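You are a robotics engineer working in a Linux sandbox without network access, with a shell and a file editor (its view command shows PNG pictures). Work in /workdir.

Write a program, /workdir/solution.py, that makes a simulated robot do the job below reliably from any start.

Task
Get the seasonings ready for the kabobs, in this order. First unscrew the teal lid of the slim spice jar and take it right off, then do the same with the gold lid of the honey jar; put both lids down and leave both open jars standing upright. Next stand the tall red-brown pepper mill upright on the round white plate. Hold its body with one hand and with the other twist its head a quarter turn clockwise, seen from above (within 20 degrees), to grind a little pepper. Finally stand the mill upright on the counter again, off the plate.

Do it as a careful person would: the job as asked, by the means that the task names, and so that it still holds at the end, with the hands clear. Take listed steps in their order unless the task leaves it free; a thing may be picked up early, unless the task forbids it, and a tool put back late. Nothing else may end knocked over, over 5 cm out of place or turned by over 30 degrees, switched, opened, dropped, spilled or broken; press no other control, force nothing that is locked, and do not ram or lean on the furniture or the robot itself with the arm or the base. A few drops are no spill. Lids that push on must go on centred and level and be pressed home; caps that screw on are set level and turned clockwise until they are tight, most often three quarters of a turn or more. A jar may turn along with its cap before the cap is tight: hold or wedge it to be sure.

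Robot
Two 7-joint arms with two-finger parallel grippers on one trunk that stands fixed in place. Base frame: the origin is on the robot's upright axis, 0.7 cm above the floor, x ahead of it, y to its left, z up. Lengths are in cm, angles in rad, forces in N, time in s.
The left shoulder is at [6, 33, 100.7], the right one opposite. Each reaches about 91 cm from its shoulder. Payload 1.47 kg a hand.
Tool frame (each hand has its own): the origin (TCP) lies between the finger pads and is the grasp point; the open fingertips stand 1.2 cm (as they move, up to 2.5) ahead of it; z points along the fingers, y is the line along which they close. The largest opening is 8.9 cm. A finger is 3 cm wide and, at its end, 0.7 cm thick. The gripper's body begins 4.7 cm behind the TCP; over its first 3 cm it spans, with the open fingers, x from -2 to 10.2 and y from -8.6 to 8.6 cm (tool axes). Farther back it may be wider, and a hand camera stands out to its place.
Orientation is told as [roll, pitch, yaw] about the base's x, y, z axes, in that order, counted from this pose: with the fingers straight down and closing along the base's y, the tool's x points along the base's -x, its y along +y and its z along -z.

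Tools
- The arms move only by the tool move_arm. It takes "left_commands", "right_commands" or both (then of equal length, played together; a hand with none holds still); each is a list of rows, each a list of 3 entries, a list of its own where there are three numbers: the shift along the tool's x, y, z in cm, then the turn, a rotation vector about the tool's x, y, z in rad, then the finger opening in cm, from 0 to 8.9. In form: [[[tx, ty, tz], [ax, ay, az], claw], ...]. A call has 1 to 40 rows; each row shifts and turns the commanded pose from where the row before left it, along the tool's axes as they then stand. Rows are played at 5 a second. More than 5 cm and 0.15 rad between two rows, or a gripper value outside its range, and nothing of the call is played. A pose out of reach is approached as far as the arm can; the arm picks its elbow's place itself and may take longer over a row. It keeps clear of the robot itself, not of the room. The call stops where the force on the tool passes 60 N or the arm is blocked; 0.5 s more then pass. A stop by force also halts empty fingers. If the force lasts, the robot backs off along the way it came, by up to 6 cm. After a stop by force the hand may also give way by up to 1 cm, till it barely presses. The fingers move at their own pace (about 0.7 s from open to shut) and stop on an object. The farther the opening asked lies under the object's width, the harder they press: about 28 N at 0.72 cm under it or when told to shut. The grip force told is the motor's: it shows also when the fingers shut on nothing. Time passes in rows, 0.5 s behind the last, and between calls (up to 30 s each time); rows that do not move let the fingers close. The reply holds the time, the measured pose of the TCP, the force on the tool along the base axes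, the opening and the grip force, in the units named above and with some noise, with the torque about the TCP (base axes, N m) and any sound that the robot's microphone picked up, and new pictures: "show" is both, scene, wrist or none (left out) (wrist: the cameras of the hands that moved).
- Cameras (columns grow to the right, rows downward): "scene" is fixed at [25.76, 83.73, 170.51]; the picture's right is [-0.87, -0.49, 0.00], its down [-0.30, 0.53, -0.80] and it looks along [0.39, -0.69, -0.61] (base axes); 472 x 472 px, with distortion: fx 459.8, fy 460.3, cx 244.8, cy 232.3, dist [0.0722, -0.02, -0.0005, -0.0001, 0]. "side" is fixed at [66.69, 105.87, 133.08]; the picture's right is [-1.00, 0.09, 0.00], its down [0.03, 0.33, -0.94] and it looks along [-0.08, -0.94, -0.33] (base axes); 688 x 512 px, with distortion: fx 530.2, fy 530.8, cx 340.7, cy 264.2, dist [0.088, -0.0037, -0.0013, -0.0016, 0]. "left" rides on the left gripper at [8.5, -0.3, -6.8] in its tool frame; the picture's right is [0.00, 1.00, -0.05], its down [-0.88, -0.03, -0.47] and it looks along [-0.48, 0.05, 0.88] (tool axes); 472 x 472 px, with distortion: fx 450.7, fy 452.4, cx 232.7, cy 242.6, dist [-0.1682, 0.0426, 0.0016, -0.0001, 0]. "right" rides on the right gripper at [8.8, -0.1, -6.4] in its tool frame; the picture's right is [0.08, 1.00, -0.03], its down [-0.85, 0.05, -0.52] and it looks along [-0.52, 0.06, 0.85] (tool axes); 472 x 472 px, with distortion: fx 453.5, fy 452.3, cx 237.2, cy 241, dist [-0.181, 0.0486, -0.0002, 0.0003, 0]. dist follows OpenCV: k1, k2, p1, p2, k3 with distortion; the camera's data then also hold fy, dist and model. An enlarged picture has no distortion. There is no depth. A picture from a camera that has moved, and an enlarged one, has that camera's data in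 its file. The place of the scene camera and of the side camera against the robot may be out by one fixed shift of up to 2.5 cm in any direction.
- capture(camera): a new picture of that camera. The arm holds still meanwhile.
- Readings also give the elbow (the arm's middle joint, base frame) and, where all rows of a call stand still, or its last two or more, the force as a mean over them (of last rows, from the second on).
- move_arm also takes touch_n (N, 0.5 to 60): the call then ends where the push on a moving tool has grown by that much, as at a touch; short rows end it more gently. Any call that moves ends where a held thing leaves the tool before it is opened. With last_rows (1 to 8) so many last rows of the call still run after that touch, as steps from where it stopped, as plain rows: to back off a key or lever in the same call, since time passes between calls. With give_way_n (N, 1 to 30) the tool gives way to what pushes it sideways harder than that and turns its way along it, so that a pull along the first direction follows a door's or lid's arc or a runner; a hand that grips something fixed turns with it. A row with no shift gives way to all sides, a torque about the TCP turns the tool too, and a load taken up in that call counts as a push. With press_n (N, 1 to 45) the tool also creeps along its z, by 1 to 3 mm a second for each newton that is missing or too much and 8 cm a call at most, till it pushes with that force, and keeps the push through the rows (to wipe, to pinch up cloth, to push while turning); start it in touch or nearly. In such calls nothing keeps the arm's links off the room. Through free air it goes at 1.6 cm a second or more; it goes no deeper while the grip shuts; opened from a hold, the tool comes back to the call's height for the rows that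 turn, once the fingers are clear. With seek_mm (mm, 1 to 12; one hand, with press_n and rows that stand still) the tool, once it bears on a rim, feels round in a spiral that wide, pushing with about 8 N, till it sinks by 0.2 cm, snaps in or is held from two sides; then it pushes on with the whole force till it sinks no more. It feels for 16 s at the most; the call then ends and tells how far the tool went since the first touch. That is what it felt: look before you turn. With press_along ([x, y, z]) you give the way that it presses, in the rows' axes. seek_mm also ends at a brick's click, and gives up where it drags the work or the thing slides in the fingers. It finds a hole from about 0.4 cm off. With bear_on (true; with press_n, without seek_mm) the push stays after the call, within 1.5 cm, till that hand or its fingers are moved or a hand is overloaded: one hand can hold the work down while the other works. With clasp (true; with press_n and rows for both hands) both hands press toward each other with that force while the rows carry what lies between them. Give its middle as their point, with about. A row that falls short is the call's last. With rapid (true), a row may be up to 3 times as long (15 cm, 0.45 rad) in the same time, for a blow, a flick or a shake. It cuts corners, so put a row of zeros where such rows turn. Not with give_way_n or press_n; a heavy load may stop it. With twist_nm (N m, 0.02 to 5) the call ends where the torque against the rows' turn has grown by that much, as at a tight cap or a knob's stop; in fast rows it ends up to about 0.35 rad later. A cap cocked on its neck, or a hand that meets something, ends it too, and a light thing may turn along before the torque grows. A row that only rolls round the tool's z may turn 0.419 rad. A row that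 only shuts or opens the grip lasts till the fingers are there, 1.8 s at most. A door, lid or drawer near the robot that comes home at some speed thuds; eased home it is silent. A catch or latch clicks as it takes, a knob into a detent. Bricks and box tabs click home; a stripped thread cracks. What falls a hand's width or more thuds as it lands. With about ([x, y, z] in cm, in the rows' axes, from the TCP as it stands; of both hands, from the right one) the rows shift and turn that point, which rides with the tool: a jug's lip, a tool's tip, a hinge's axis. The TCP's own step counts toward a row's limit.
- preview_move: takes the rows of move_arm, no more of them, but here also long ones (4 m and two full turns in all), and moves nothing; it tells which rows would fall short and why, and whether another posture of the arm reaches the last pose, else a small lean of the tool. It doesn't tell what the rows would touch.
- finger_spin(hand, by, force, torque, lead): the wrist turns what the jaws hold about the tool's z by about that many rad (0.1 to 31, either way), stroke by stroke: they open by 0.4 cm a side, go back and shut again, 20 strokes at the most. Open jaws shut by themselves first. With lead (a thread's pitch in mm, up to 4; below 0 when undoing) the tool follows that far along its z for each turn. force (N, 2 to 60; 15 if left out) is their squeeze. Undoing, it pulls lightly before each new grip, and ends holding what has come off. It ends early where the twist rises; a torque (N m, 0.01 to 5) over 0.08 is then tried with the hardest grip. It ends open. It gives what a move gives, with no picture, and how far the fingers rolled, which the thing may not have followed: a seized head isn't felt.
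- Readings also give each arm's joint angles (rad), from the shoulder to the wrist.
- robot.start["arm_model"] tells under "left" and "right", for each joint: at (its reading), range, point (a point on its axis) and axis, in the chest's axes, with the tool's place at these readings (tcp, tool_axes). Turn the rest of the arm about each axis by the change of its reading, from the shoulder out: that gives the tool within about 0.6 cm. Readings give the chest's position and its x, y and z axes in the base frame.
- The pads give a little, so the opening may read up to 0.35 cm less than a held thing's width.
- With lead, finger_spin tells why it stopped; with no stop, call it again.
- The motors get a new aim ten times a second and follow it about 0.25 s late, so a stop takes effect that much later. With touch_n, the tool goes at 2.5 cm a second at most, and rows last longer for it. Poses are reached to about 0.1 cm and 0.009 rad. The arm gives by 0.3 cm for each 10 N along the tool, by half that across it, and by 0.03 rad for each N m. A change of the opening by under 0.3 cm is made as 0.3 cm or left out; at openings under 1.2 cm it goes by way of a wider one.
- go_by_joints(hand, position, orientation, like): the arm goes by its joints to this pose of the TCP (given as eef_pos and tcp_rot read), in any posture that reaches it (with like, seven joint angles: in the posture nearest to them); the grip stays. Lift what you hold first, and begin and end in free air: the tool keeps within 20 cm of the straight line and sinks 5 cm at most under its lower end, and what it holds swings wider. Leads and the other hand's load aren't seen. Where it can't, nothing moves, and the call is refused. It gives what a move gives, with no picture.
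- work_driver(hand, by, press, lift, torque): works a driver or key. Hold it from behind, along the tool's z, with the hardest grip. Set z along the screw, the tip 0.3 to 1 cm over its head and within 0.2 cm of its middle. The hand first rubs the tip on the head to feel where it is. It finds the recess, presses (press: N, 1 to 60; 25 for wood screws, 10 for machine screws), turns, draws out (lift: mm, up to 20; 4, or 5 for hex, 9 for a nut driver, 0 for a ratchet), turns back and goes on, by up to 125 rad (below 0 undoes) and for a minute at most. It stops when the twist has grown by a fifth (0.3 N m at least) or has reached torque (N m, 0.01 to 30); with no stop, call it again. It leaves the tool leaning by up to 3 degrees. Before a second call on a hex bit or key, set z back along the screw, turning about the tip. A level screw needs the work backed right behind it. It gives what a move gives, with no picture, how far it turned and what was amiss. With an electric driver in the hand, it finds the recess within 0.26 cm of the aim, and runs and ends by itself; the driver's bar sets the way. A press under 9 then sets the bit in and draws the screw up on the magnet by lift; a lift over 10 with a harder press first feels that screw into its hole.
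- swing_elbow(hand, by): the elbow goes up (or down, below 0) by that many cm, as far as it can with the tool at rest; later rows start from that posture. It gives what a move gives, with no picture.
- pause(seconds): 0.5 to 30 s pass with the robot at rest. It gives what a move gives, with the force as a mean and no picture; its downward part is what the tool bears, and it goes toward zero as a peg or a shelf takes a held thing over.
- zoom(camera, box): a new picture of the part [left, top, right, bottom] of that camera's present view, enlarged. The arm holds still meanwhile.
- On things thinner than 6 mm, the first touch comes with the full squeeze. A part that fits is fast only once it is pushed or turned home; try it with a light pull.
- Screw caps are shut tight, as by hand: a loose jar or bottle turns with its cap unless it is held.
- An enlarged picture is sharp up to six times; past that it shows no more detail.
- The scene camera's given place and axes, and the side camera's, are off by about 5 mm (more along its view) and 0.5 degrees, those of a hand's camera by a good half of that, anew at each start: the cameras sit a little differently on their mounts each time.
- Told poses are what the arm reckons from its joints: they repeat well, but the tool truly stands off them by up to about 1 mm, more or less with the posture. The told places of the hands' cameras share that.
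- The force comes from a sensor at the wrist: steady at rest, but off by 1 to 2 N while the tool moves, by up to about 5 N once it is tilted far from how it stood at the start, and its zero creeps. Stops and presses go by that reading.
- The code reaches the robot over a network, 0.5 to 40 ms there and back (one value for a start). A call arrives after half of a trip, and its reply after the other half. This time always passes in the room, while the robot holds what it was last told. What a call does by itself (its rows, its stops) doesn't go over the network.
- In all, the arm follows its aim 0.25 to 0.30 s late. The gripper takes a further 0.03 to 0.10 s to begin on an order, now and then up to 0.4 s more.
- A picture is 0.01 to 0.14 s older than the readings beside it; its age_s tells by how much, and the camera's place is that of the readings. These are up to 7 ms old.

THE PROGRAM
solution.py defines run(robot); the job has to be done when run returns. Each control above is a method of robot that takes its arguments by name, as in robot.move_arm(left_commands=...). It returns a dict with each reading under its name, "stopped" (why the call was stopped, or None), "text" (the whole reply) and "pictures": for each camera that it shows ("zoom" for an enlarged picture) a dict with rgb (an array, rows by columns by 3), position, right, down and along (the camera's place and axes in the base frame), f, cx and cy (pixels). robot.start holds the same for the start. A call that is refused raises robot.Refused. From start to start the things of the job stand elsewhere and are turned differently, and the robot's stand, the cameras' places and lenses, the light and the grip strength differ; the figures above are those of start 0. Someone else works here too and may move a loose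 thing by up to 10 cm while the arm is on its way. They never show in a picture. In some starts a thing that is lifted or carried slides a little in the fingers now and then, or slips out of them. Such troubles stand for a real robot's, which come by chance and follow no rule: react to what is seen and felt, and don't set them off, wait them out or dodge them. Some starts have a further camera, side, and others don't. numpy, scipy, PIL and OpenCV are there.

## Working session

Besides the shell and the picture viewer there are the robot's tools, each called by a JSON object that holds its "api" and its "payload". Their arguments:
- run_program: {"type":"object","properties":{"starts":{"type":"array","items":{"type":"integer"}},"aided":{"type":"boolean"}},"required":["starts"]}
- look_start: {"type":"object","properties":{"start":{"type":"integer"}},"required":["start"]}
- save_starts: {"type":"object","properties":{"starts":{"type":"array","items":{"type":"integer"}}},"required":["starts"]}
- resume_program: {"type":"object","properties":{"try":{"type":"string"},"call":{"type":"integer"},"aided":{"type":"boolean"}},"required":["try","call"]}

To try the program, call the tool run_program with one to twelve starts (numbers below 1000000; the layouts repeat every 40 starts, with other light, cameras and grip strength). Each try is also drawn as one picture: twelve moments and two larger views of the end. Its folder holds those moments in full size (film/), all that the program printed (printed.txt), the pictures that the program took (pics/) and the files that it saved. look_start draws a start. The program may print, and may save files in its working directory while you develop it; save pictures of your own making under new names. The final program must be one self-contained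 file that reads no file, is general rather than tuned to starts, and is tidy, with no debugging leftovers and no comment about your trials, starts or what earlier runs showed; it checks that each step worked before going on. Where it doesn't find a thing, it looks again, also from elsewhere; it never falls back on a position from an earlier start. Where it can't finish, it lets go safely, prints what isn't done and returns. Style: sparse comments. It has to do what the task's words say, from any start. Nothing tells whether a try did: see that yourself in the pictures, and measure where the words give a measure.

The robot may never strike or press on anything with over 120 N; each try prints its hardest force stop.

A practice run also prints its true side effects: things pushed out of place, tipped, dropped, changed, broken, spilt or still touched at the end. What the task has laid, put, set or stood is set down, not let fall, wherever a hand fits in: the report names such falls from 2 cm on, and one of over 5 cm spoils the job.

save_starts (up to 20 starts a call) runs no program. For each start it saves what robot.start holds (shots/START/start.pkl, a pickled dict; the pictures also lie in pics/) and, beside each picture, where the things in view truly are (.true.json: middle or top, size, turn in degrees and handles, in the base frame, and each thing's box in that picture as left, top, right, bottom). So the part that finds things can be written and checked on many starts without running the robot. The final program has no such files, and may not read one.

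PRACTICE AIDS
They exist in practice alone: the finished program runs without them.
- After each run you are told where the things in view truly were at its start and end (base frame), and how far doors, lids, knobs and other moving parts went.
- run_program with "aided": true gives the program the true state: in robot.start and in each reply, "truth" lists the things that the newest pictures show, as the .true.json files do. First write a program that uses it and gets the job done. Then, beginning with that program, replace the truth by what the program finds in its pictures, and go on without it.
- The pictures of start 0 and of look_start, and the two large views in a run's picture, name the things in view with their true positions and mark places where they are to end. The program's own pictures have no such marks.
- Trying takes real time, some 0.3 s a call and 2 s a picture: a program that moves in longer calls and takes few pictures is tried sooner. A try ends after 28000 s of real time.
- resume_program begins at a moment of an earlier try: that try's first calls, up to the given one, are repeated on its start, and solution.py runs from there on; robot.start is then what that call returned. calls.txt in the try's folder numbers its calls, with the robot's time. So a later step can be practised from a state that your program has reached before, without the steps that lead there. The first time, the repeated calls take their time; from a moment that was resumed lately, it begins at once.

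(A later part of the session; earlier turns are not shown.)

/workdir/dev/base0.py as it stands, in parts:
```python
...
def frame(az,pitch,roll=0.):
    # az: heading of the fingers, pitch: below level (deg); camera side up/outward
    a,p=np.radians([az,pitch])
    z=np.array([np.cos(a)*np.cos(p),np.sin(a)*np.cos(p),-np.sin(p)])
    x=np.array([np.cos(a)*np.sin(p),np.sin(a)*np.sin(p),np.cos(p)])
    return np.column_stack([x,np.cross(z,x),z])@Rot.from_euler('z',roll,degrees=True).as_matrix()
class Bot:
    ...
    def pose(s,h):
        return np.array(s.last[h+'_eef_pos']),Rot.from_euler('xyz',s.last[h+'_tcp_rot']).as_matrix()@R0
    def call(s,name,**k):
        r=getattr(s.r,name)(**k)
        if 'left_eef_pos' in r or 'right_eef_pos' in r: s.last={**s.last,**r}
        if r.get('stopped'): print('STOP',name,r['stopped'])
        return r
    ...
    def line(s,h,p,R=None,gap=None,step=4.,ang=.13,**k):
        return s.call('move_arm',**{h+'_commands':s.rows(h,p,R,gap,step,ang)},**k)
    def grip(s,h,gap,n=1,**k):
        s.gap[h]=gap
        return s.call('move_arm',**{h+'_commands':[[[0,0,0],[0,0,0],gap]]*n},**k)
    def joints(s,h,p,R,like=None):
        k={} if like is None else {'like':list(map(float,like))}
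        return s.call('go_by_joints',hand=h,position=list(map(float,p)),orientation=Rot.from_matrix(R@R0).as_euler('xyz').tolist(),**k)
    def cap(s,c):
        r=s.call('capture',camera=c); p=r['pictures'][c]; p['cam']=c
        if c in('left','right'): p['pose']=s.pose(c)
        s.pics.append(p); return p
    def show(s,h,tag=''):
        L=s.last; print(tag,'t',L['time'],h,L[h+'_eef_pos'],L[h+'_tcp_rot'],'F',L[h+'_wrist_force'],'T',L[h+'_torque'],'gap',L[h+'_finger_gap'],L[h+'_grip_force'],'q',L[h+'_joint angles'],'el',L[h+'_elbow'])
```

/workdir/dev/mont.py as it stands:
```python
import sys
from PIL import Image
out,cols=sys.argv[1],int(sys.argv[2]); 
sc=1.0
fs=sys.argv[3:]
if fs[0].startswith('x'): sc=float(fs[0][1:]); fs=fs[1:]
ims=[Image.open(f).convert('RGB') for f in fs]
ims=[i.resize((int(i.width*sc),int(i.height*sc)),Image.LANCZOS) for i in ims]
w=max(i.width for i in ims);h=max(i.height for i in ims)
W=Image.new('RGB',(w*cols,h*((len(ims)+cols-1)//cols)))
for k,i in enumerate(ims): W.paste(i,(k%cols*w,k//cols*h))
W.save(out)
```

View /workdir/pics/a.png

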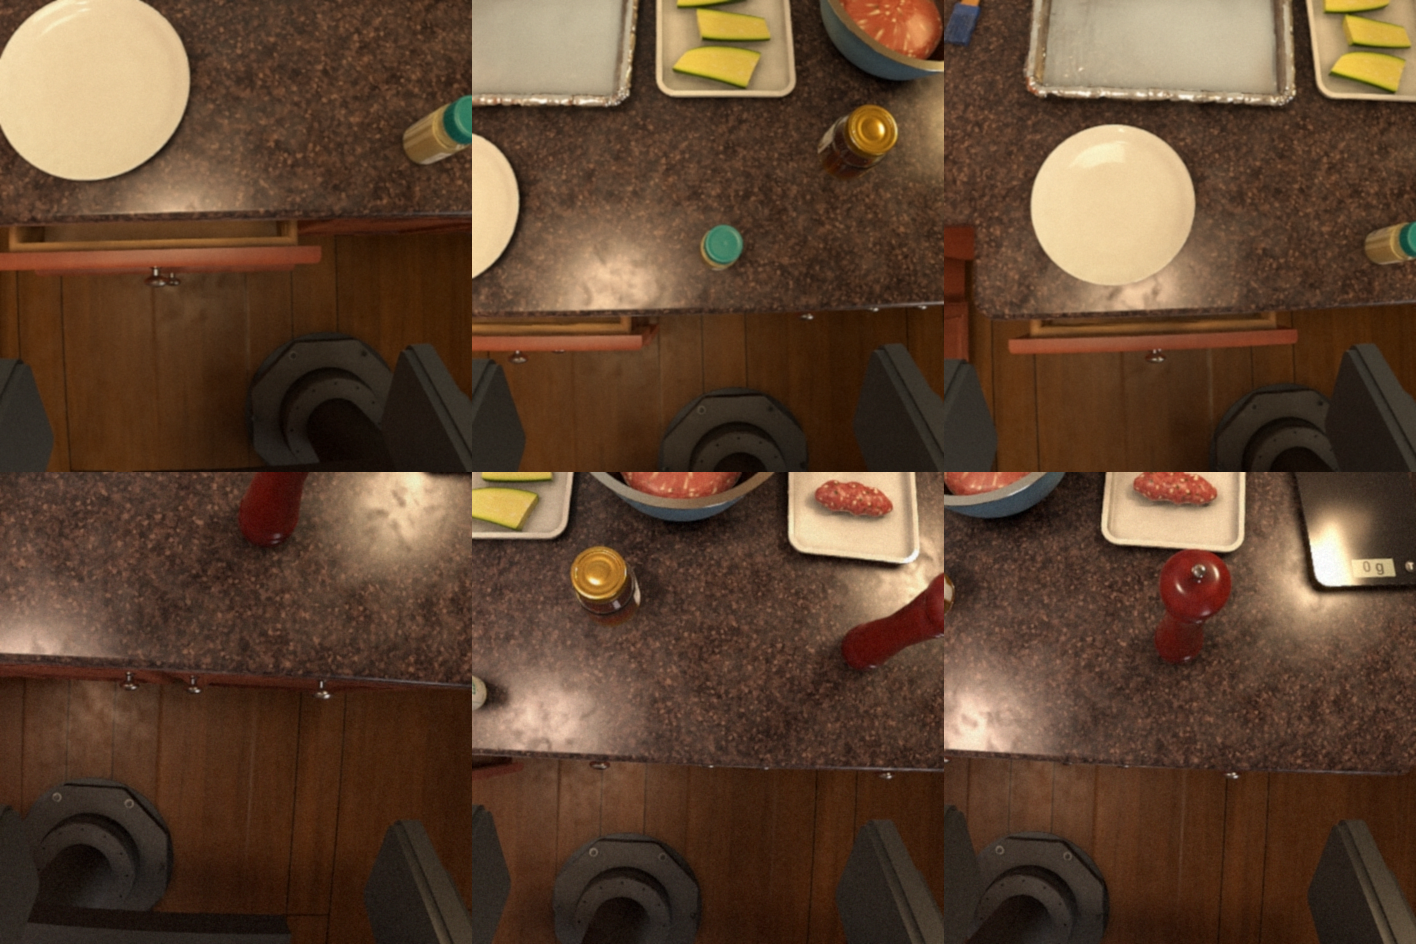

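```bash
cd /workdir; cat > dev/rect.py <<'E'
import numpy as np, cv2, pickle
def proj(p,X):
    d=X-np.array(p['position']); z=d@np.array(p['along']); x=d@np.array(p['right'])/z; y=d@np.array(p['down'])/z
    k=p.get('dist',[0]*5); r=x*x+y*y; g=1+k[0]*r+k[1]*r*r+k[4]*r**3
    xd=x*g+2*k[2]*x*y+k[3]*(r+2*x*x); yd=y*g+k[2]*(r+2*y*y)+2*k[3]*x*y
    return np.stack([p['f']*xd+p['cx'],p.get('fy',p['f'])*yd+p['cy']],-1)
def rect(p,o,a,b,ar,br,s=30,gam=.7,lab=1):
    A,B=np.meshgrid(np.arange(ar[0],ar[1],1/s),np.arange(br[1],br[0],-1/s))
    uv=proj(p,np.array(o)+A[...,None]*np.array(a)+B[...,None]*np.array(b)).astype(np.float32)
    im=cv2.remap((255*(p['rgb']/255.)**gam).astype(np.uint8),uv[...,0],uv[...,1],cv2.INTER_CUBIC)
    for i in range(int(ar[0]),int(ar[1])+1):
        for j in range(int(br[0]),int(br[1])+1):
            cv2.circle(im,(int((i-ar[0])*s),int((br[1]-j)*s)),1,(0,255,0) if i%5 and j%5 else (0,200,255),-1)
    for i in range(int(ar[0]),int(ar[1])+1):
        if i%lab==0: cv2.putText(im,str(i),(int((i-ar[0])*s)-5,10),0,.35,(255,255,0))
    for j in range(int(br[0]),int(br[1])+1):
        if j%lab==0: cv2.putText(im,str(j),(0,int((br[1]-j)*s)+3),0,.35,(255,255,0))
    return im
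def hcat(ims):
    h=max(i.shape[0] for i in ims); return np.hstack([np.pad(i,((0,h-i.shape[0]),(0,0),(0,0))) for i in ims])
def save(n,im): cv2.imwrite(n,im[...,::-1])
def upright(p,o,ar,br,s):
    d=np.array(o)-p['position']; a=np.array([d[1],-d[0],0]); a/=np.linalg.norm(a)
    return rect(p,o,a,[0,0,1],ar,br,s)
E
python3 - <<'E'
import sys; sys.path.insert(0,'dev')
from rect import *
P=pickle.load(open('runs/004_start0/pics.pkl','rb'))
print([p.get('cam') for p in P])
save('pics/a.png',hcat([upright(P[0],[67.9,-37.8,90.7],(-5,5),(-2,26),28),upright(P[4],[72.2,-6,90.7],(-5,5),(-2,12),55),upright(P[7],[60,10.9,90.7],(-4,4),(-2,12),55)]))
P=pickle.load(open('runs/003_start0/pics.pkl','rb'))
save('pics/b.png',np.vstack([rect(P[8],[70.01,33.05,115.16],[-1,0,0],[0,0,1],(-4,42),(-15,13),20,1,2),rect(P[9],[70.12,32.97,114.89],[-1,0,0],[0,0,1],(-4,42),(-14,10),20,1,2)]))
E
```

```text
[None, None, 'left', 'right', 'right', None, None, 'right', None]
```

View /workdir/pics/a.png

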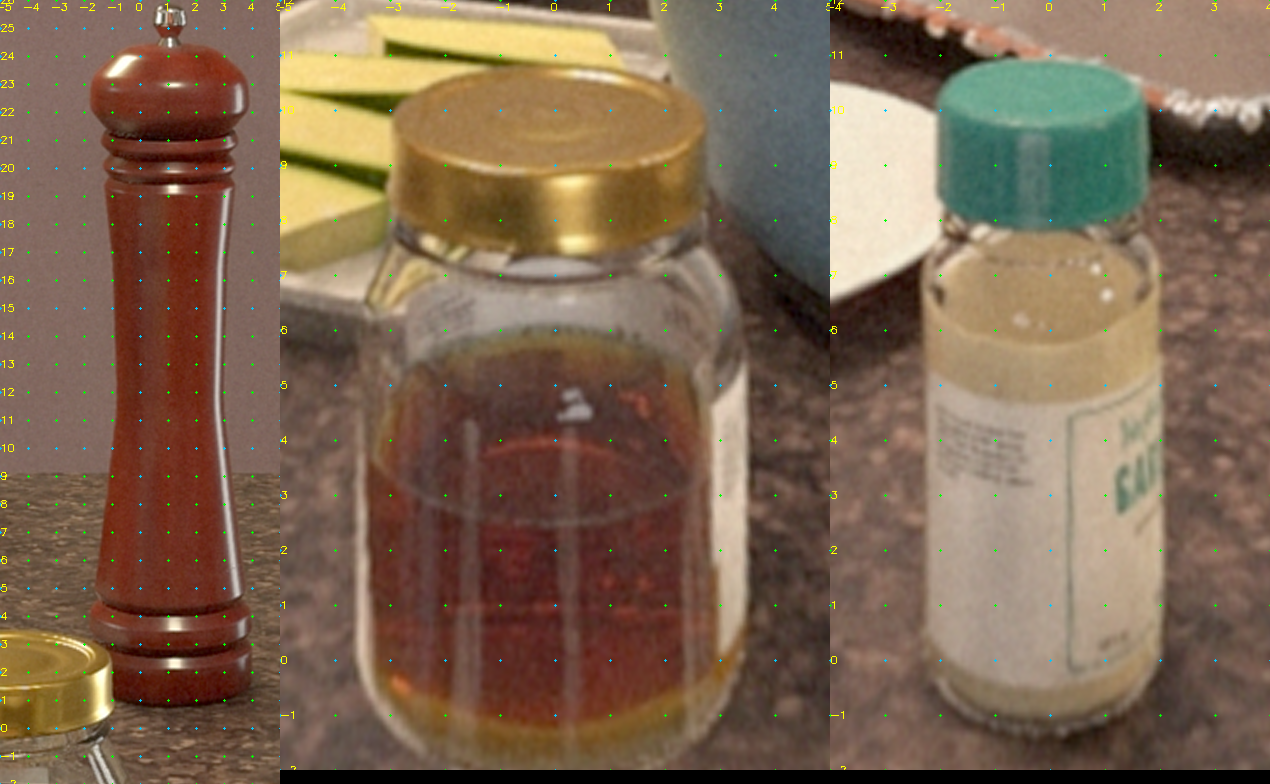

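View /workdir/pics/b.png

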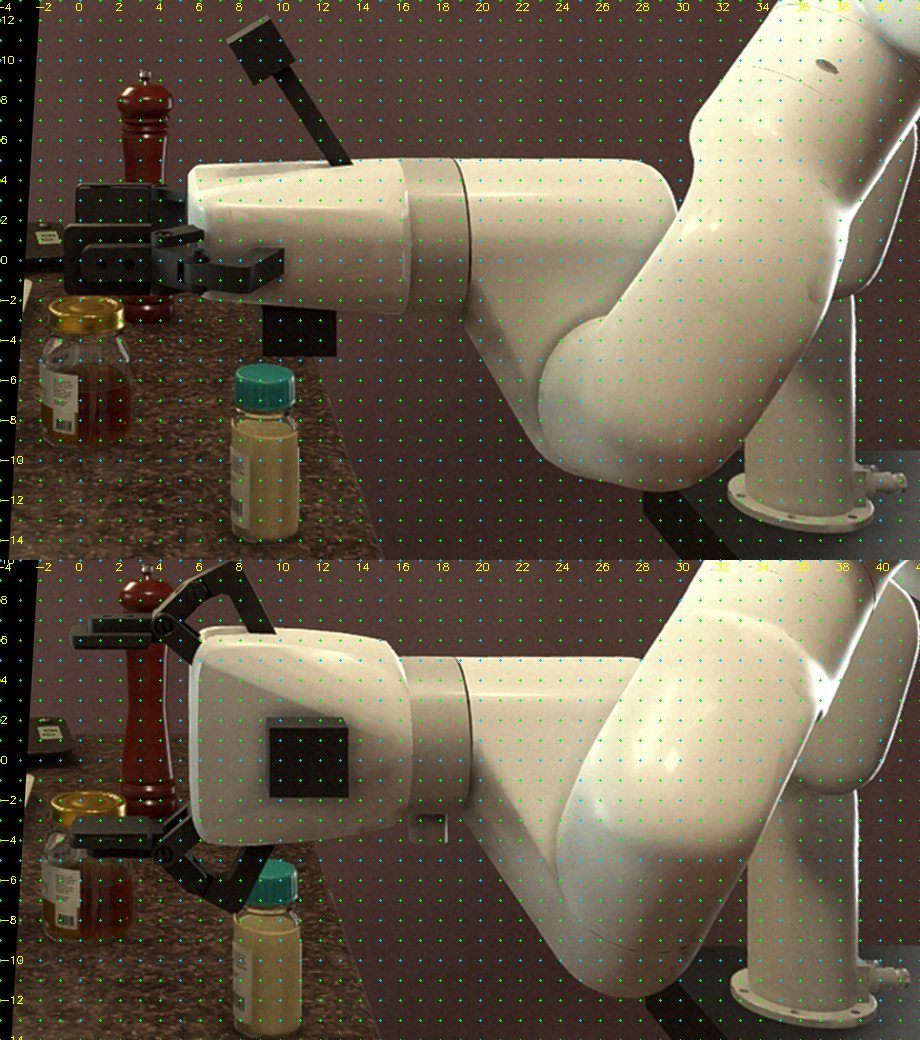

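```bash
cd /workdir && cat > dev/e3.py <<'E'
def run(robot):
    b=Bot(robot)
    def tr(tag,cam='scene'):
        r=b.call('capture',camera=cam); print(tag,[(t['name'][:5],t['centre'],t['yaw'],t['tilt']) for t in r['truth'] if t['name'] in('spice jar','honey jar','lid')])
    def sh(h,tag):
        L=b.last; print(tag,h[0],L[h+'_eef_pos'],'F',L[h+'_wrist_force'],'T',L[h+'_torque'],'gap',L[h+'_finger_gap'],L[h+'_grip_force'])
    def rel(h,d,yaw=0,gap=None,n=1,**k):
        p,R=b.pose(h)
        if gap is not None: b.gap[h]=gap
        rv=R.T@[0,0,np.radians(yaw)]
        return b.call('move_arm',**{h+'_commands':[[(R.T@np.array(d)/n).tolist(),(rv/n).tolist(),b.gap[h]]]*n},**k)
    b.joints('left',[45,33,125],frame(0,60))
    b.joints('right',[45,-33,125],frame(0,60))
    zc=90.7
    for name,c,w,az,dl,spot in(('spice',[60,10.9],[60,10.9],35,3.9,[60,27]),('honey',[72.2,-6],[59,1],25,6.0,[66,22])):
        R=frame(az,10); g=np.array([*c,zc+5.3]); back=np.array([np.cos(np.radians(az)),np.sin(np.radians(az)),0])
        b.line('right',g-back*12+[0,0,8],R,gap=8.9); b.line('right',g-back*8,R); b.cap('right'); b.line('right',g,R,step=1.5); b.show('right')
        b.grip('right',0); sh('right','held'); b.cap('right')
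        if c!=w:
            rel('right',[0,0,1],n=2); b.grip('right',0,3); sh('right','lifted')
            b.line('right',[*w,zc+6.3],R,step=1.5); rel('right',[0,0,-1.5],n=15,touch_n=2); sh('right','down')
        tr('held')
        Rt=frame(az-40,90); top=np.array([*w,zc+8.6+2.3])
        b.line('left',top+[0,0,10],Rt,gap=dl+2); b.cap('left'); b.line('left',top,Rt,step=1); b.show('left')
        for i in range(12):
            b.grip('left',0); sh('left','grip')
            if i==0:
                for j in range(4): rel('left',[0,0,.01],4); sh('left',' turn')
                rel('left',[0,0,.04],64,n=8); b.call('zoom',camera='side',box=[250,150,450,350])
            else: rel('left',[0,0,.05],80,n=8)
            sh('left',' turned'); sh('right',' turned')
            z0=b.pose('left')[0][2]
            r=rel('left',[0,0,.4],n=2); sh('left',' pull'); tr(i)
            if b.last['left_wrist_force'][2]>-2: break
            rel('left',[0,0,-.4]); b.grip('left',dl+1.2); rel('left',[0,0,0],-80,n=5)
        rel('left',[0,0,3],n=3); sh('left','off')
        b.line('left',[*spot,top[2]+3],None,step=2); b.line('left',[*spot,zc+3.6],None,step=2)
        rel('left',[0,0,-2],n=20,touch_n=2); sh('left','put'); b.grip('left',dl+1.5); rel('left',[0,0,20],n=6)
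        b.grip('right',8.9); rel('right',-back*12,n=6); tr('end')
    pickle.dump(b.pics,open('pics.pkl','wb'))
E
cat dev/base0.py dev/e3.py > solution.py
```

```text
(no output)
```

{"api": "run_program", "payload": {"starts": [0], "aided": true}}

```text
start 0: the program ran to its end; ended at 112 s after 83 calls; force stops 0; side effects: none; picture: runs/005_start0/film.png
truly, at the start (base frame, cm): spice jar middle [60.0, 10.9, 95.7], turned 20.0 degrees; honey jar middle [72.2, -6.0, 95.5], turned 77.0 degrees; pepper mill middle [67.9, -37.8, 100.6], turned 44.0 degrees; side plate middle [66.3, 44.6, 91.7], turned -26.0 degrees; head of the pepper mill middle [67.9, -37.8, 111.8], turned to -0.0 degrees (shut 0.0, open 360.0); long counter top [87.6, -4.3, 90.7], turned 0.0 degrees; lid middle [60.0, 10.9, 100.2], turned 20.0 degrees
truly, at the end (base frame, cm): spice jar middle [60.0, 10.9, 95.7], turned 20.0 degrees; honey jar middle [61.8, 2.3, 95.5], turned 79.0 degrees; pepper mill middle [67.9, -37.8, 100.6], turned 44.0 degrees; side plate middle [66.3, 44.6, 91.7], turned -26.0 degrees; head of the pepper mill middle [67.9, -37.8, 111.8], turned to -0.0 degrees (shut 0.0, open 360.0); long counter top [87.6, -4.3, 90.7], turned 0.0 degrees; lid middle [61.8, 2.3, 100.0], turned 127.0 degrees; lid middle [59.9, 26.9, 91.6], turned -20.0 degrees; zucchini strip middle [83.8, 10.2, 92.0], turned 82.0 degrees; baking drawer middle [71.6, -3.4, 76.0], slid to 0.0 (shut 0.0, open 36.0); zucchini strip middle [89.7, 7.8, 91.9], turned 87.0 degrees; zucchini tray middle [92.5, 9.0, 91.6], turned 0.0 degrees; spare baking sheet middle [91.5, 37.7, 91.9], turned -4.0 degrees; zucchini strip middle [95.3, 10.2, 92.0], turned 92.0 degrees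; fork middle [64.9, 29.1, 74.0], turned 2.0 degrees; cutlery drawer middle [66.3, 40.1, 76.0], slid to 5.5 (shut 0.0, open 36.0)
truly, parts that move: head of the pepper mill turns from 0 (shut) to 360 (open) degrees: -0 at the start, -0 to -0 on the way, -0 at the end; baking drawer slides from 0 (shut) to 360 (open) mm: 0 at the start, 0 to 0 on the way, 0 at the end; cutlery drawer slides from 0 (shut) to 360 (open) mm: 55 at the start, 55 to 55 on the way, 55 at the end
orearm on something outside); the commanded pose is now the measured one
 t 72.7 right [69.42, -6.99, 95.91] [0.012, 1.386, -2.7] F [0.3, 0.5, 0.8] T [-0.03, 0.12, -0.07] gap 8.87 0.1 q [0.19, 0.653, 0.213, 2.077, -0.052, -0.956, -0.112] el [27.29, -27.81, 120.91]
held r [69.41, -6.95, 95.97] F [0.5, 0.0, 3.5] T [-0.03, 0.18, 0.0] gap 6.48 27.7
lifted r [69.4, -6.98, 96.83] F [0.3, 0.4, -3.6] T [-0.07, 0.21, -0.06] gap 6.48 27.6
STOP move_arm stopped in row 14 (right hand): the force on the tool changed by as much as was asked; the commanded pose now lies on the row's line, as far along as the tool got
down r [59.03, 0.97, 95.93] F [0.2, 0.6, -2.8] T [-0.04, 0.15, -0.09] gap 6.48 28.5
held [('spice', [60.0, 10.9, 95.7], 20.0, 0), ('honey', [61.8, 2.2, 95.5], 78.0, 0), ('lid', [61.8, 2.2, 100.0], 78.0, 0), ('lid', [59.9, 26.9, 91.6], -20.0, 0)]
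 t 88.3 left [59.02, 0.98, 102.1] [-0.005, 0.005, 2.883] F [0.1, 1.5, 6.5] T [0.23, -0.17, -0.02] gap 8.12 2.9 q [0.3, 0.553, 0.379, 1.166, -0.204, 1.454, 0.391] el [24.11, 25.4, 123.1]
grip l [59.24, 1.09, 103.11] F [0.6, 4.3, 19.2] T [0.06, -0.11, 0.1] gap 0.0 21.4
 turn l [59.22, 1.04, 103.11] F [1.1, 3.2, 17.9] T [0.03, -0.16, 0.03] gap 0.0 21.4
 turn l [59.17, 0.97, 103.12] F [1.8, 2.2, 18.4] T [0.02, -0.14, 0.0] gap 0.0 22.1
 turn l [59.2, 0.91, 103.13] F [2.3, 1.2, 17.6] T [0.02, -0.14, -0.03] gap 0.0 21.8
 turn l [59.21, 0.88, 103.13] F [3.2, 0.3, 17.3] T [-0.06, -0.15, -0.09] gap 0.0 22.1
 turned l [59.17, 0.74, 103.15] F [2.9, -1.7, 17.5] T [0.02, -0.12, -0.13] gap 0.0 22.4
 turned r [58.72, 1.31, 95.98] F [-3.2, 1.8, -4.0] T [-0.15, 0.09, 0.11] gap 6.48 27.5
 pull l [59.14, 0.77, 103.15] F [3.4, -1.4, 12.4] T [-0.03, -0.14, -0.09] gap 0.0 22.3
0 [('spice', [60.0, 10.9, 95.7], 20.0, 0), ('honey', [61.5, 2.6, 95.6], 79.0, 1), ('lid', [61.4, 2.6, 100.1], 137.0, 1), ('lid', [59.9, 26.9, 91.6], -20.0, 0)]
STOP move_arm stopped in row 3 (left hand): the held thing left the tool; the commanded pose is now the measured one
off l [59.01, 0.82, 104.78] F [-0.2, 0.2, 0.1] T [-0.04, -0.03, 0.0] gap 0.0 22.4
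STOP move_arm stopped in row 14 (left hand): the force on the tool changed by as much as was asked; the commanded pose now lies on the row's line, as far along as the tool got
put l [66.05, 22.1, 93.24] F [-0.3, 0.4, 0.9] T [-0.06, 0.03, 0.0] gap 0.0 22.5
end [('spice', [60.0, 10.9, 95.7], 20.0, 0), ('honey', [61.8, 2.3, 95.5], 79.0, 0), ('lid', [61.8, 2.3, 100.0], 127.0, 0), ('lid', [59.9, 26.9, 91.6], -20.0, 0)]
```

```bash
cd /workdir; head -42 runs/005_start0/printed.txt | cut -c1-230; R=runs/005_start0/pics; python3 dev/mont.py pics/a.png 3 x0.9 $(ls $R/*_right.png | sed -n 2,5p) $(ls $R/*_left.png | sed -n 2p) $(ls $R/*zoom.png | head -1)
```

```text
 t 12.8 right [59.99, 10.85, 95.99] [-0.028, 1.396, -2.559] F [-0.3, 0.3, 0.5] T [-0.01, 0.06, -0.1] gap 8.87 0.0 q [0.471, 0.702, 0.34, 2.014, 0.188, -0.979, -0.295] el [25.41, -21.1, 119.89]
held r [60.03, 10.86, 96.05] F [0.3, 0.3, 0.7] T [-0.01, 0.09, -0.07] gap 4.12 28.3
held [('spice', [60.0, 10.9, 95.7], 20.0, 0), ('honey', [72.2, -6.0, 95.5], 77.0, 0), ('lid', [60.0, 10.9, 100.2], 20.0, 0), ('lid', [72.2, -6.0, 100.0], 77.0, 0)]
 t 21.2 left [60.13, 10.77, 101.45] [0.0, 0.0, 3.056] F [0.1, 0.2, 0.3] T [-0.04, 0.01, 0.0] gap 5.89 0.0 q [0.084, 0.407, 0.4, 1.403, -0.159, 1.363, 0.401] el [21.81, 29.62, 125.7]
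grip l [60.15, 10.79, 101.46] F [0.0, 1.7, 0.2] T [0.05, -0.02, -0.01] gap 3.83 27.7
 turn l [60.14, 10.81, 101.46] F [0.0, 1.5, 0.1] T [0.02, 0.01, -0.08] gap 3.83 27.2
 turn l [60.11, 10.83, 101.49] F [-0.1, 1.5, 0.0] T [0.03, 0.0, -0.06] gap 3.83 27.0
 turn l [60.08, 10.84, 101.49] F [1.1, 1.8, 0.0] T [0.15, 0.12, -0.05] gap 3.83 27.5
 turn l [60.12, 10.81, 101.5] F [-0.2, 2.3, 0.2] T [0.06, 0.05, -0.04] gap 3.83 28.3
 turned l [60.1, 10.85, 101.54] F [-0.4, 2.9, 2.2] T [0.12, 0.1, 0.0] gap 3.83 27.5
 turned r [60.03, 10.78, 96.07] F [0.4, -2.5, 0.5] T [0.02, 0.09, -0.07] gap 4.12 28.3
 pull l [60.12, 10.85, 101.59] F [-0.5, 2.6, -2.1] T [0.09, -0.05, -0.01] gap 3.83 27.8
0 [('spice', [60.1, 10.8, 95.8], 20.0, 0), ('honey', [72.2, -6.0, 95.5], 77.0, 0), ('lid', [60.1, 10.8, 100.3], 100.0, 0), ('lid', [72.2, -6.0, 100.0], 77.0, 0)]
grip l [60.11, 10.86, 101.46] F [0.2, 1.1, 0.7] T [0.04, 0.0, 0.01] gap 3.83 28.3
 turned l [60.11, 10.89, 101.54] F [-1.0, 2.2, 0.6] T [0.14, 0.07, -0.01] gap 3.83 28.0
 turned r [60.06, 10.81, 96.06] F [1.0, -2.5, 0.9] T [0.0, 0.15, -0.04] gap 4.12 27.7
 pull l [60.12, 10.88, 101.64] F [-0.4, 2.5, -3.0] T [0.08, 0.0, 0.0] gap 3.83 27.6
1 [('spice', [60.1, 10.8, 95.8], 20.0, 0), ('honey', [72.2, -6.0, 95.5], 77.0, 0), ('lid', [60.1, 10.8, 100.4], 180.0, 0), ('lid', [72.2, -6.0, 100.0], 77.0, 0)]
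grip l [60.09, 10.82, 101.51] F [1.1, 1.8, 0.2] T [0.01, 0.01, 0.0] gap 3.89 27.7
 turned l [60.13, 10.84, 101.6] F [-0.6, 2.8, 0.3] T [0.07, 0.06, 0.0] gap 3.89 27.6
 turned r [60.06, 10.78, 96.07] F [0.4, -2.3, 0.6] T [0.04, 0.07, -0.09] gap 4.12 28.2
 pull l [60.12, 10.87, 101.8] F [0.0, 2.6, -3.9] T [0.08, 0.03, 0.01] gap 3.89 27.5
2 [('spice', [60.1, 10.8, 95.9], 20.0, 0), ('honey', [72.2, -6.0, 95.5], 77.0, 0), ('lid', [60.1, 10.8, 100.6], -100.0, 0), ('lid', [72.2, -6.0, 100.0], 77.0, 0)]
grip l [60.15, 10.85, 101.6] F [1.6, 1.2, 0.1] T [0.06, 0.0, 0.01] gap 3.89 28.1
 turned l [60.11, 10.88, 101.64] F [0.6, 2.1, -0.1] T [0.06, -0.02, 0.0] gap 3.89 28.6
 turned r [60.04, 10.8, 96.05] F [-0.4, -2.1, 0.8] T [0.02, 0.08, -0.08] gap 4.12 28.0
 pull l [60.15, 10.81, 102.05] F [-0.1, 1.9, -0.3] T [0.04, 0.02, 0.0] gap 3.89 28.3
3 [('spice', [60.0, 10.8, 95.7], 20.0, 0), ('honey', [72.2, -6.0, 95.5], 77.0, 0), ('lid', [60.1, 10.7, 100.9], -19.0, 0), ('lid', [72.2, -6.0, 100.0], 77.0, 0)]
off l [60.1, 10.79, 105.04] F [0.1, 0.1, -0.4] T [-0.01, 0.02, 0.0] gap 3.89 28.0
STOP move_arm stopped in row 13 (left hand): the force on the tool changed by as much as was asked; the commanded pose now lies on the row's line, as far along as the tool got
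put l [60.02, 26.92, 93.2] F [-0.4, -0.1, 0.2] T [0.02, -0.02, 0.0] gap 3.89 27.8
end [('spice', [60.0, 10.9, 95.7], 20.0, 0), ('honey', [72.2, -6.0, 95.5], 77.0, 0), ('lid', [59.9, 26.9, 91.6], -20.0, 0), ('lid', [72.2, -6.0, 100.0], 77.0, 0)]
STOP move_arm stopped in row 6 (right hand): the arm was blocked (forearm on something outside); the commanded pose is now the measured one
 t 72.7 right [69.42, -6.99, 95.91] [0.012, 1.386, -2.7] F [0.3, 0.5, 0.8] T [-0.03, 0.12, -0.07] gap 8.87 0.1 q [0.19, 0.653, 0.213, 2.077, -0.052, -0.956, -0.112] el [27.29, -27.81, 120.91]
held r [69.41, -6.95, 95.97] F [0.5, 0.0, 3.5] T [-0.03, 0.18, 0.0] gap 6.48 27.7
lifted r [69.4, -6.98, 96.83] F [0.3, 0.4, -3.6] T [-0.07, 0.21, -0.06] gap 6.48 27.6
STOP move_arm stopped in row 14 (right hand): the force on the tool changed by as much as was asked; the commanded pose now lies on the row's line, as far along as the tool got
down r [59.03, 0.97, 95.93] F [0.2, 0.6, -2.8] T [-0.04, 0.15, -0.09] gap 6.48 28.5
held [('spice', [60.0, 10.9, 95.7], 20.0, 0), ('honey', [61.8, 2.2, 95.5], 78.0, 0), ('lid', [61.8, 2.2, 100.0], 78.0, 0), ('lid', [59.9, 26.9, 91.6], -20.0, 0)]
 t 88.3 left [59.02, 0.98, 102.1] [-0.005, 0.005, 2.883] F [0.1, 1.5, 6.5] T [0.23, -0.17, -0.02] gap 8.12 2.9 q [0.3, 0.553, 0.379, 1.166, -0.204, 1.454, 0.391] el [24.11, 25.4, 123.1]
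grip l [59.24, 1.09, 103.11] F [0.6, 4.3, 19.2] T [0.06, -0.11, 0.1] gap 0.0 21.4
 turn l [59.22, 1.04, 103.11] F [1.1, 3.2, 17.9] T [0.03, -0.16, 0.03] gap 0.0 21.4
```

View /workdir/pics/a.png

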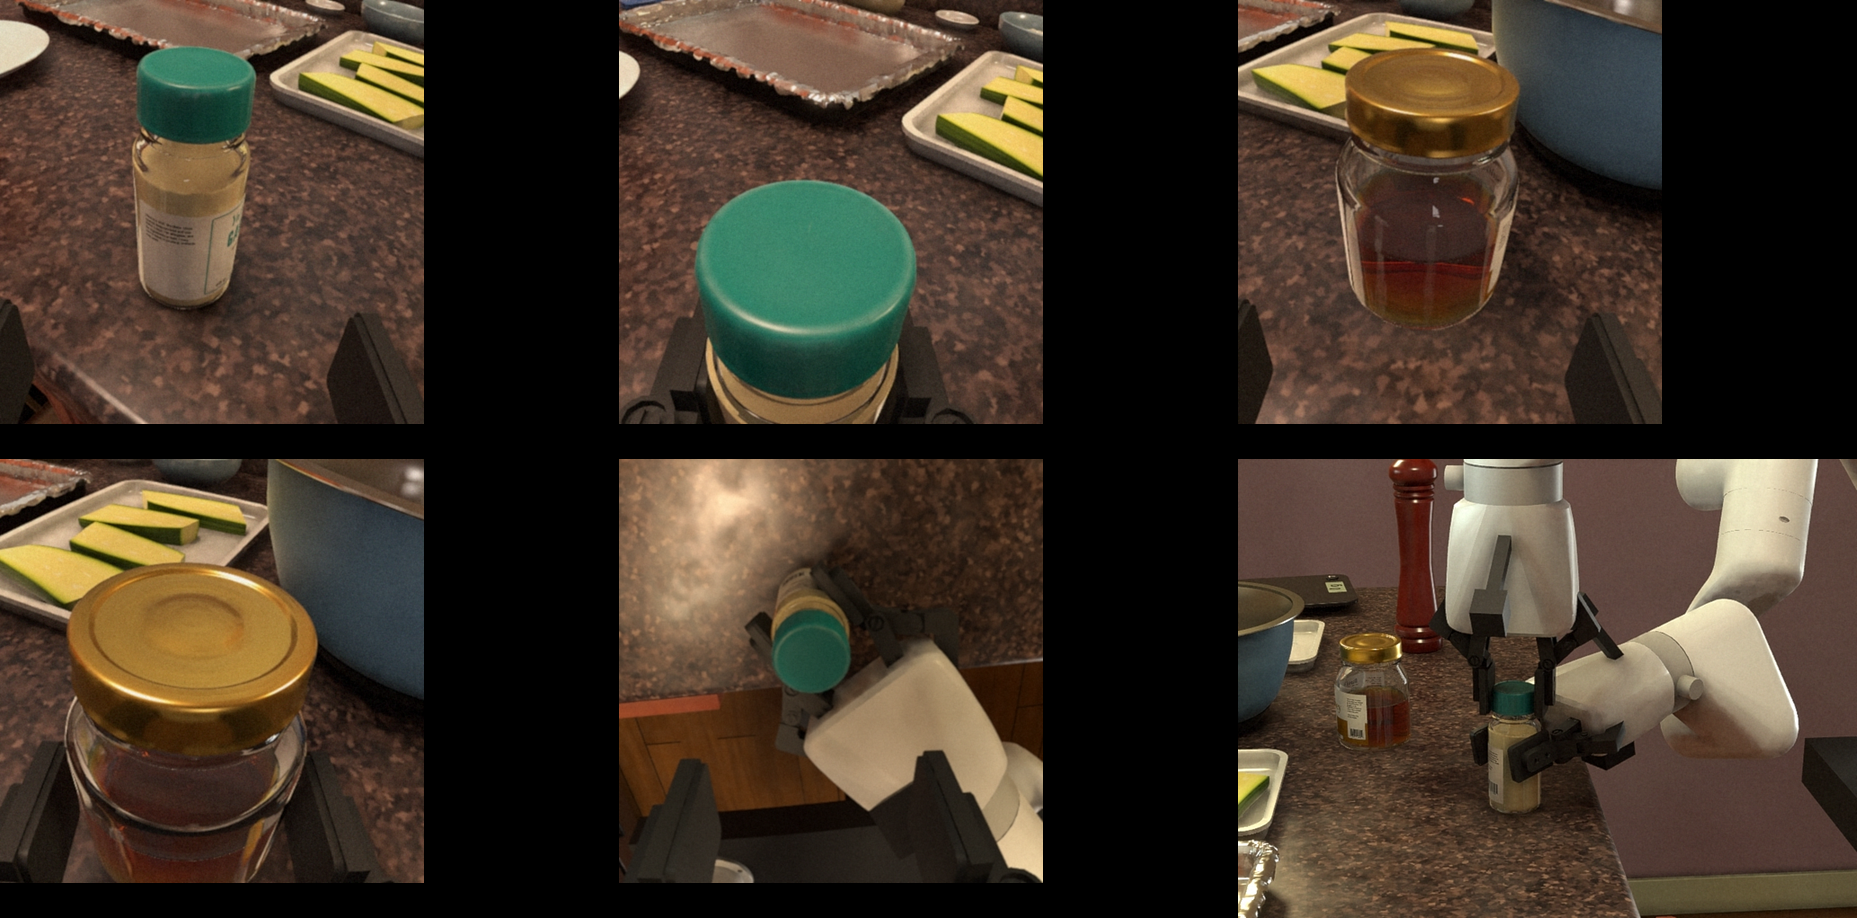

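```bash
cd /workdir && cat > dev/e4.py <<'E'
def run(robot):
    b=Bot(robot)
    def tr(tag,cam='scene'):
        r=b.call('capture',camera=cam); print(tag,[(t['name'][:5],t['centre'],t.get('yaw'),t.get('tilt'),t.get('now')) for t in r['truth'] if t['name'] in('pepper mill','side plate','head of the pepper mill')])
    def sh(h,tag):
        L=b.last; print(tag,h[0],L[h+'_eef_pos'],'F',L[h+'_wrist_force'],'T',L[h+'_torque'],'gap',L[h+'_finger_gap'],L[h+'_grip_force'],L.get('sound',''))
    def rel(h,d,yaw=0,gap=None,n=1,**k):
        p,R=b.pose(h)
        if gap is not None: b.gap[h]=gap
        rv=R.T@[0,0,np.radians(yaw)]
        return b.call('move_arm',**{h+'_commands':[[(R.T@np.array(d)/n).tolist(),(rv/n).tolist(),b.gap[h]]]*n},**k)
    def hd(az): return np.array([np.cos(np.radians(az)),np.sin(np.radians(az)),0])
    b.joints('left',[36,50,127],frame(30,60))
    b.joints('right',[36,-50,127],frame(-30,60))
    zc=90.7
    def drag(a,c):
        R=frame(0,55)
        b.line('left',[*a,zc+30],R,gap=6); b.line('left',[*a,zc+4.5],R)
        rel('left',[0,0,-2.5],n=12,touch_n=3); sh('left','touch')
        al=(R.T@[0,0,-1]).tolist(); d=np.array([*c,0])-[*a,0]
        rows=[[[0,0,0],[0,0,0],6]]*5+[[(R.T@d/25).tolist(),[0,0,0],6]]*25
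        b.call('move_arm',left_commands=rows,press_n=12,press_along=al); sh('left','drag')
        rel('left',[0,0,3],n=2); b.line('left',[50,40,127],frame(10,60),gap=8.9); tr('drag')
    drag([66.3,44.6],[64,30])
    q=np.array([t for t in b.call('capture',camera='scene')['truth'] if t['name']=='side plate'][0]['centre'])
    g=np.array([67.9,-37.8,zc+16.3]); R=frame(-4,25)
    b.line('right',g-hd(-4)*16+[0,0,18],R); b.line('right',g-hd(-4)*16+[0,0,3],R); b.cap('right'); b.line('right',g-hd(-4)*7,R); b.cap('right'); b.line('right',g,R,step=1.5); b.show('right'); b.grip('right',0); sh('right','held'); b.cap('right')
    rel('right',[0,0,13],n=6); sh('right','up'); tr('up')
    b.line('right',[q[0],q[1],g[2]+13],frame(47,25),step=2.5); b.show('right')
    b.line('right',[q[0],q[1],g[2]+2.5],frame(47,25),step=2.5); b.show('right')
    rel('right',[0,0,-3],n=20,touch_n=4); sh('right','down'); tr('down'); b.grip('right',8.9); rel('right',-hd(47)*10,n=5); tr('released')
    m=np.array([t for t in b.call('capture',camera='scene')['truth'] if t['name']=='pepper mill'][0]['centre']); foot=m[2]-9.85
    R=frame(40,10); g=np.array([m[0],m[1],foot+8])
    b.line('right',g-hd(40)*12+[0,0,8],R);b.line('right',g-hd(40)*12,R); b.cap('right'); b.line('right',g,R,step=1.5); b.show('right'); b.grip('right',0); sh('right','held'); b.cap('right')
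    t=np.array([m[0],m[1],foot+21.1]); R=frame(45,75)
    b.line('left',t+[0,0,8],R,gap=7.6); b.cap('left'); b.line('left',t+[0,0,.6],R,step=1); b.show('left'); b.grip('left',0); sh('left','grip'); tr('grip')
    for i in range(6):
        r=rel('left',[0,0,0],-15,n=3); sh('left','turn'); 
        if i==2: print(r['text'][-200:])
    b.show('left'); tr('turned'); b.call('zoom',camera='side',box=[150,50,550,450])
    b.grip('left',7.6); rel('left',[0,0,8],n=4); b.line('left',[50,40,127],frame(10,60),gap=8.9); tr('left')
    rel('right',[0,0,14],n=6); b.line('right',[60,-20,g[2]+14],frame(10,10),step=2.5);b.line('right',[60,-20,g[2]],frame(10,10),step=2.5); rel('right',[0,0,-3],n=20,touch_n=4); sh('right','down'); b.grip('right',8.9); rel('right',-hd(10)*10,n=5); rel('right',[0,0,20],n=5)
    drag(list(q[:2]),[66.3,44.6])
    pickle.dump(b.pics,open('pics.pkl','wb'))
E
cat dev/base0.py dev/e4.py > solution.py
python3 - <<'E'
import numpy as np,pickle
def ray(p,u,v,z):
    d=p['along']+p['right']*(u-p['cx'])/p['f']+p['down']*(v-p['cy'])/p['f']; return (p['position']+d*(z-p['position'][2])/d[2]).round(1)
p=pickle.load(open('shots/0/start.pkl','rb'))['pictures']
print('wall',ray(p['side'],450,346,-.7),'drawer top',[ray(p['side'],405,350,z) for z in (82,84,86,88)],[ray(p['scene'],292,360,z) for z in (82,84,86,88)])
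print('stand',[ray(p['side'],462,290,z) for z in (74,)],ray(p['side'],468,271,74))
E
```

```text
wall [ -13.4 -138.1   -0.7] drawer top [array([45.5, 13.5, 82. ]), array([46.3, 17.1, 84. ]), array([47.2, 20.8, 86. ]), array([48. , 24.4, 88. ])] [array([49.3, 19.9, 82. ]), array([48.8, 21.3, 84. ]), array([48.2, 22.8, 86. ]), array([47.7, 24.2, 88. ])]
stand [array([ 18. , -35.5,  74. ])] [ 11.1 -51.2  74. ]
```

{"api": "run_program", "payload": {"starts": [0], "aided": true}}

```text
start 0: the program ran to its end; ended at 110 s after 65 calls; force stops 0; side effects: none; picture: runs/006_start0/film.png
truly, at the start (base frame, cm): spice jar middle [60.0, 10.9, 95.7], turned 20.0 degrees; honey jar middle [72.2, -6.0, 95.5], turned 77.0 degrees; pepper mill middle [67.9, -37.8, 100.6], turned 44.0 degrees; side plate middle [66.3, 44.6, 91.7], turned -26.0 degrees; head of the pepper mill middle [67.9, -37.8, 111.8], turned to -0.0 degrees (shut 0.0, open 360.0); long counter top [87.6, -4.3, 90.7], turned 0.0 degrees; lid middle [60.0, 10.9, 100.2], turned 20.0 degrees
truly, at the end (base frame, cm): spice jar middle [60.0, 10.9, 95.7], turned 20.0 degrees; honey jar middle [72.2, -6.0, 95.5], turned 77.0 degrees; pepper mill middle [60.1, -20.1, 100.6], turned 64.0 degrees; side plate middle [66.6, 43.7, 91.7], turned -22.0 degrees; head of the pepper mill middle [60.1, -20.1, 111.8], turned to 89.8 degrees (shut 0.0, open 360.0); long counter top [87.6, -4.3, 90.7], turned 0.0 degrees; lid middle [72.2, -6.0, 100.0], turned 77.0 degrees; lid middle [60.0, 10.9, 100.2], turned 20.0 degrees
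truly, parts that move: head of the pepper mill turns from 0 (shut) to 360 (open) degrees: -0 at the start, -0 to 89.8 on the way, 89.8 at the end; cutlery drawer slides from 0 (shut) to 360 (open) mm: 55 at the start, 55 to 55 on the way, 55 at the end; foil drawer slides from 0 (shut) to 360 (open) mm: 69.3 at the start, 69.3 to 69.3 on the way, 69.3 at the end; pantry drawer slides from 0 (shut) to 360 (open) mm: 0 at the start, 0 to 0 on the way, 0 at the end; baking drawer slides from 0 (shut) to 360 (open) mm: 0 at the start, 0 to 0 on the way, 0 at the end
, -0.291, 1.203] el [21.4, -7.99, 105.92]
held r [64.55, 32.9, 99.36] F [0.1, 0.3, 0.9] T [-0.07, 0.06, -0.05] gap 4.48 28.2 
 t 63.8 left [64.81, 32.93, 112.92] [0.0, 0.262, -2.349] F [-0.2, -0.1, 0.2] T [0.01, -0.02, 0.0] gap 7.6 0.1 q [-0.033, 0.271, 0.141, 1.297, -0.244, 1.415, 0.911] el [18.82, 32.71, 127.6]
grip l [64.81, 32.96, 112.94] F [-1.0, 1.5, 0.3] T [0.02, 0.01, 0.06] gap 5.6 28.1 
grip [('peppe', [64.6, 32.9, 101.2], 94.0, 0, None), ('side ', [64.3, 33.1, 91.7], -28.0, 0, None), ('head ', [64.7, 32.8, 112.5], None, None, 0.2)]
turn l [64.77, 32.94, 112.94] F [-0.3, 0.9, 0.4] T [-0.07, -0.08, 0.06] gap 5.6 27.7 
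turn l [64.79, 32.92, 112.94] F [-0.4, 0.3, 0.1] T [0.0, -0.06, 0.11] gap 5.6 27.8 
turn l [64.78, 32.92, 112.94] F [0.3, -0.7, 0.2] T [0.04, 0.06, 0.1] gap 5.6 28.0 
]
right_elbow: [21.32, -8.0, 105.9]
left joints allow a turn about the tool's z of: [3.142, -2.967]
chest position: [-0.02, 0.02, 100.7]
chest axes: [[1.0, 0.0, 0.0], [0.0, 1.0, 0.0], [0.0, 0.0, 1.0]]
turn l [64.79, 32.9, 112.94] F [0.0, -0.8, 0.2] T [0.08, -0.02, 0.08] gap 5.6 27.5 
turn l [64.79, 32.88, 112.94] F [-0.3, -1.3, 0.4] T [-0.01, 0.03, 0.07] gap 5.6 27.3 
turn l [64.78, 32.88, 112.95] F [-0.4, -1.3, 0.1] T [0.0, 0.04, 0.07] gap 5.6 27.6 
 t 72.7 left [64.78, 32.88, 112.95] [0.004, 0.264, 2.367] F [-0.4, -1.3, 0.1] T [0.0, 0.04, 0.07] gap 5.6 27.6 q [-0.281, 0.271, 0.257, 1.304, 0.127, 1.396, -0.826] el [18.6, 35.3, 127.6]
turned [('peppe', [64.6, 32.9, 101.2], 94.0, 0, None), ('side ', [64.3, 33.1, 91.7], -28.0, 0, None), ('head ', [64.6, 33.0, 112.4], None, None, 89.8)]
left [('peppe', [64.6, 32.9, 101.2], 94.0, 0, None), ('side ', [64.3, 33.1, 91.7], -28.0, 0, None), ('head ', [64.6, 32.9, 112.4], None, None, 89.8)]
STOP move_arm stopped in row 8 (right hand): the force on the tool changed by as much as was asked; the commanded pose now lies on the row's line, as far along as the tool got
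down r [60.11, -20.02, 98.76] F [0.9, 0.8, 0.4] T [0.07, 0.1, -0.05] gap 4.48 27.7 
STOP move_arm stopped in row 8 (left hand): the force on the tool changed by as much as was asked; the commanded pose now lies on the row's line, as far along as the tool got
touch l [64.3, 33.16, 93.95] F [-0.2, 0.0, 0.5] T [0.0, 0.02, 0.01] gap 5.99 0.0 
drag l [66.73, 44.76, 93.91] F [1.7, 0.2, 10.8] T [-0.13, -0.05, 0.05] gap 6.05 1.3 
drag [('peppe', [60.1, -20.1, 100.6], 64.0, 0, None), ('side ', [66.6, 43.7, 91.7], -22.0, 0, None), ('head ', [60.1, -20.1, 111.8], None, None, 89.8)]
```

```bash
cd /workdir; head -22 $(ls -d runs/* | tail -1)/printed.txt | cut -c1-230
```

```text
STOP move_arm stopped in row 8 (left hand): the force on the tool changed by as much as was asked; the commanded pose now lies on the row's line, as far along as the tool got
touch l [66.27, 44.64, 93.93] F [0.0, 0.0, 1.1] T [-0.01, 0.03, 0.03] gap 5.99 0.2 
drag l [64.27, 30.6, 93.87] F [2.1, 4.7, 11.2] T [0.27, -0.05, -0.06] gap 6.08 3.1 
drag [('peppe', [67.9, -37.8, 100.6], 44.0, 0, None), ('side ', [64.3, 33.1, 91.7], -28.0, 0, None), ('head ', [67.9, -37.8, 111.8], None, None, -0.0)]
 t 30.7 right [67.79, -37.74, 106.99] [-0.016, 1.138, 3.054] F [0.4, 0.1, 0.4] T [0.02, 0.07, -0.02] gap 8.87 0.0 q [0.346, 0.066, -0.471, 2.309, -0.176, -0.372, 0.176] el [12.99, -33.0, 129.61]
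held r [67.78, -37.73, 106.98] F [0.6, 0.0, 0.5] T [0.04, 0.06, -0.04] gap 4.32 27.7 
up r [67.82, -37.58, 120.03] F [1.0, 0.5, -2.1] T [0.01, 0.12, -0.06] gap 4.32 27.2 
up [('peppe', [67.9, -37.7, 113.6], 43.0, 0, None), ('side ', [64.3, 33.1, 91.7], -28.0, 0, None), ('head ', [67.9, -37.7, 124.9], None, None, -0.0)]
 t 40.7 right [64.13, 30.8, 119.48] [0.009, 1.129, -2.342] F [-0.1, 0.3, -2.3] T [0.02, 0.02, -0.05] gap 4.32 27.3 q [0.719, 1.087, 0.649, 0.361, -0.798, 0.644, 0.237] el [24.91, -12.29, 110.6]
 t 42.5 right [64.35, 33.04, 109.72] [0.003, 1.14, -2.311] F [0.2, 0.1, -1.6] T [-0.02, 0.09, -0.03] gap 4.32 27.9 q [0.663, 1.044, 0.428, 0.719, -0.726, 0.312, 0.387] el [26.5, -14.21, 111.31]
STOP move_arm stopped in row 18 (right hand): the force on the tool changed by as much as was asked; the commanded pose now lies on the row's line, as far along as the tool got
down r [64.37, 32.97, 107.63] F [0.3, 0.6, 1.0] T [0.05, 0.08, -0.09] gap 4.32 27.8 
down [('peppe', [64.5, 33.0, 101.2], 95.0, 1, None), ('side ', [64.3, 33.1, 91.7], -28.0, 0, None), ('head ', [64.4, 33.0, 112.5], None, None, -0.0)]
released [('peppe', [64.6, 32.9, 101.2], 94.0, 0, None), ('side ', [64.3, 33.1, 91.7], -28.0, 0, None), ('head ', [64.6, 32.9, 112.4], None, None, -0.0)]
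 t 55.9 right [64.53, 32.92, 99.35] [-0.014, 1.396, -2.459] F [-0.1, 0.3, 0.6] T [-0.02, 0.07, -0.08] gap 8.87 0.0 q [1.166, 1.293, -0.969, 0.923, -0.297, -0.291, 1.203] el [21.4, -7.99, 105.92]
held r [64.55, 32.9, 99.36] F [0.1, 0.3, 0.9] T [-0.07, 0.06, -0.05] gap 4.48 28.2 
 t 63.8 left [64.81, 32.93, 112.92] [0.0, 0.262, -2.349] F [-0.2, -0.1, 0.2] T [0.01, -0.02, 0.0] gap 7.6 0.1 q [-0.033, 0.271, 0.141, 1.297, -0.244, 1.415, 0.911] el [18.82, 32.71, 127.6]
grip l [64.81, 32.96, 112.94] F [-1.0, 1.5, 0.3] T [0.02, 0.01, 0.06] gap 5.6 28.1 
grip [('peppe', [64.6, 32.9, 101.2], 94.0, 0, None), ('side ', [64.3, 33.1, 91.7], -28.0, 0, None), ('head ', [64.7, 32.8, 112.5], None, None, 0.2)]
turn l [64.77, 32.94, 112.94] F [-0.3, 0.9, 0.4] T [-0.07, -0.08, 0.06] gap 5.6 27.7 
turn l [64.79, 32.92, 112.94] F [-0.4, 0.3, 0.1] T [0.0, -0.06, 0.11] gap 5.6 27.8 
turn l [64.78, 32.92, 112.94] F [0.3, -0.7, 0.2] T [0.04, 0.06, 0.1] gap 5.6 28.0 
```

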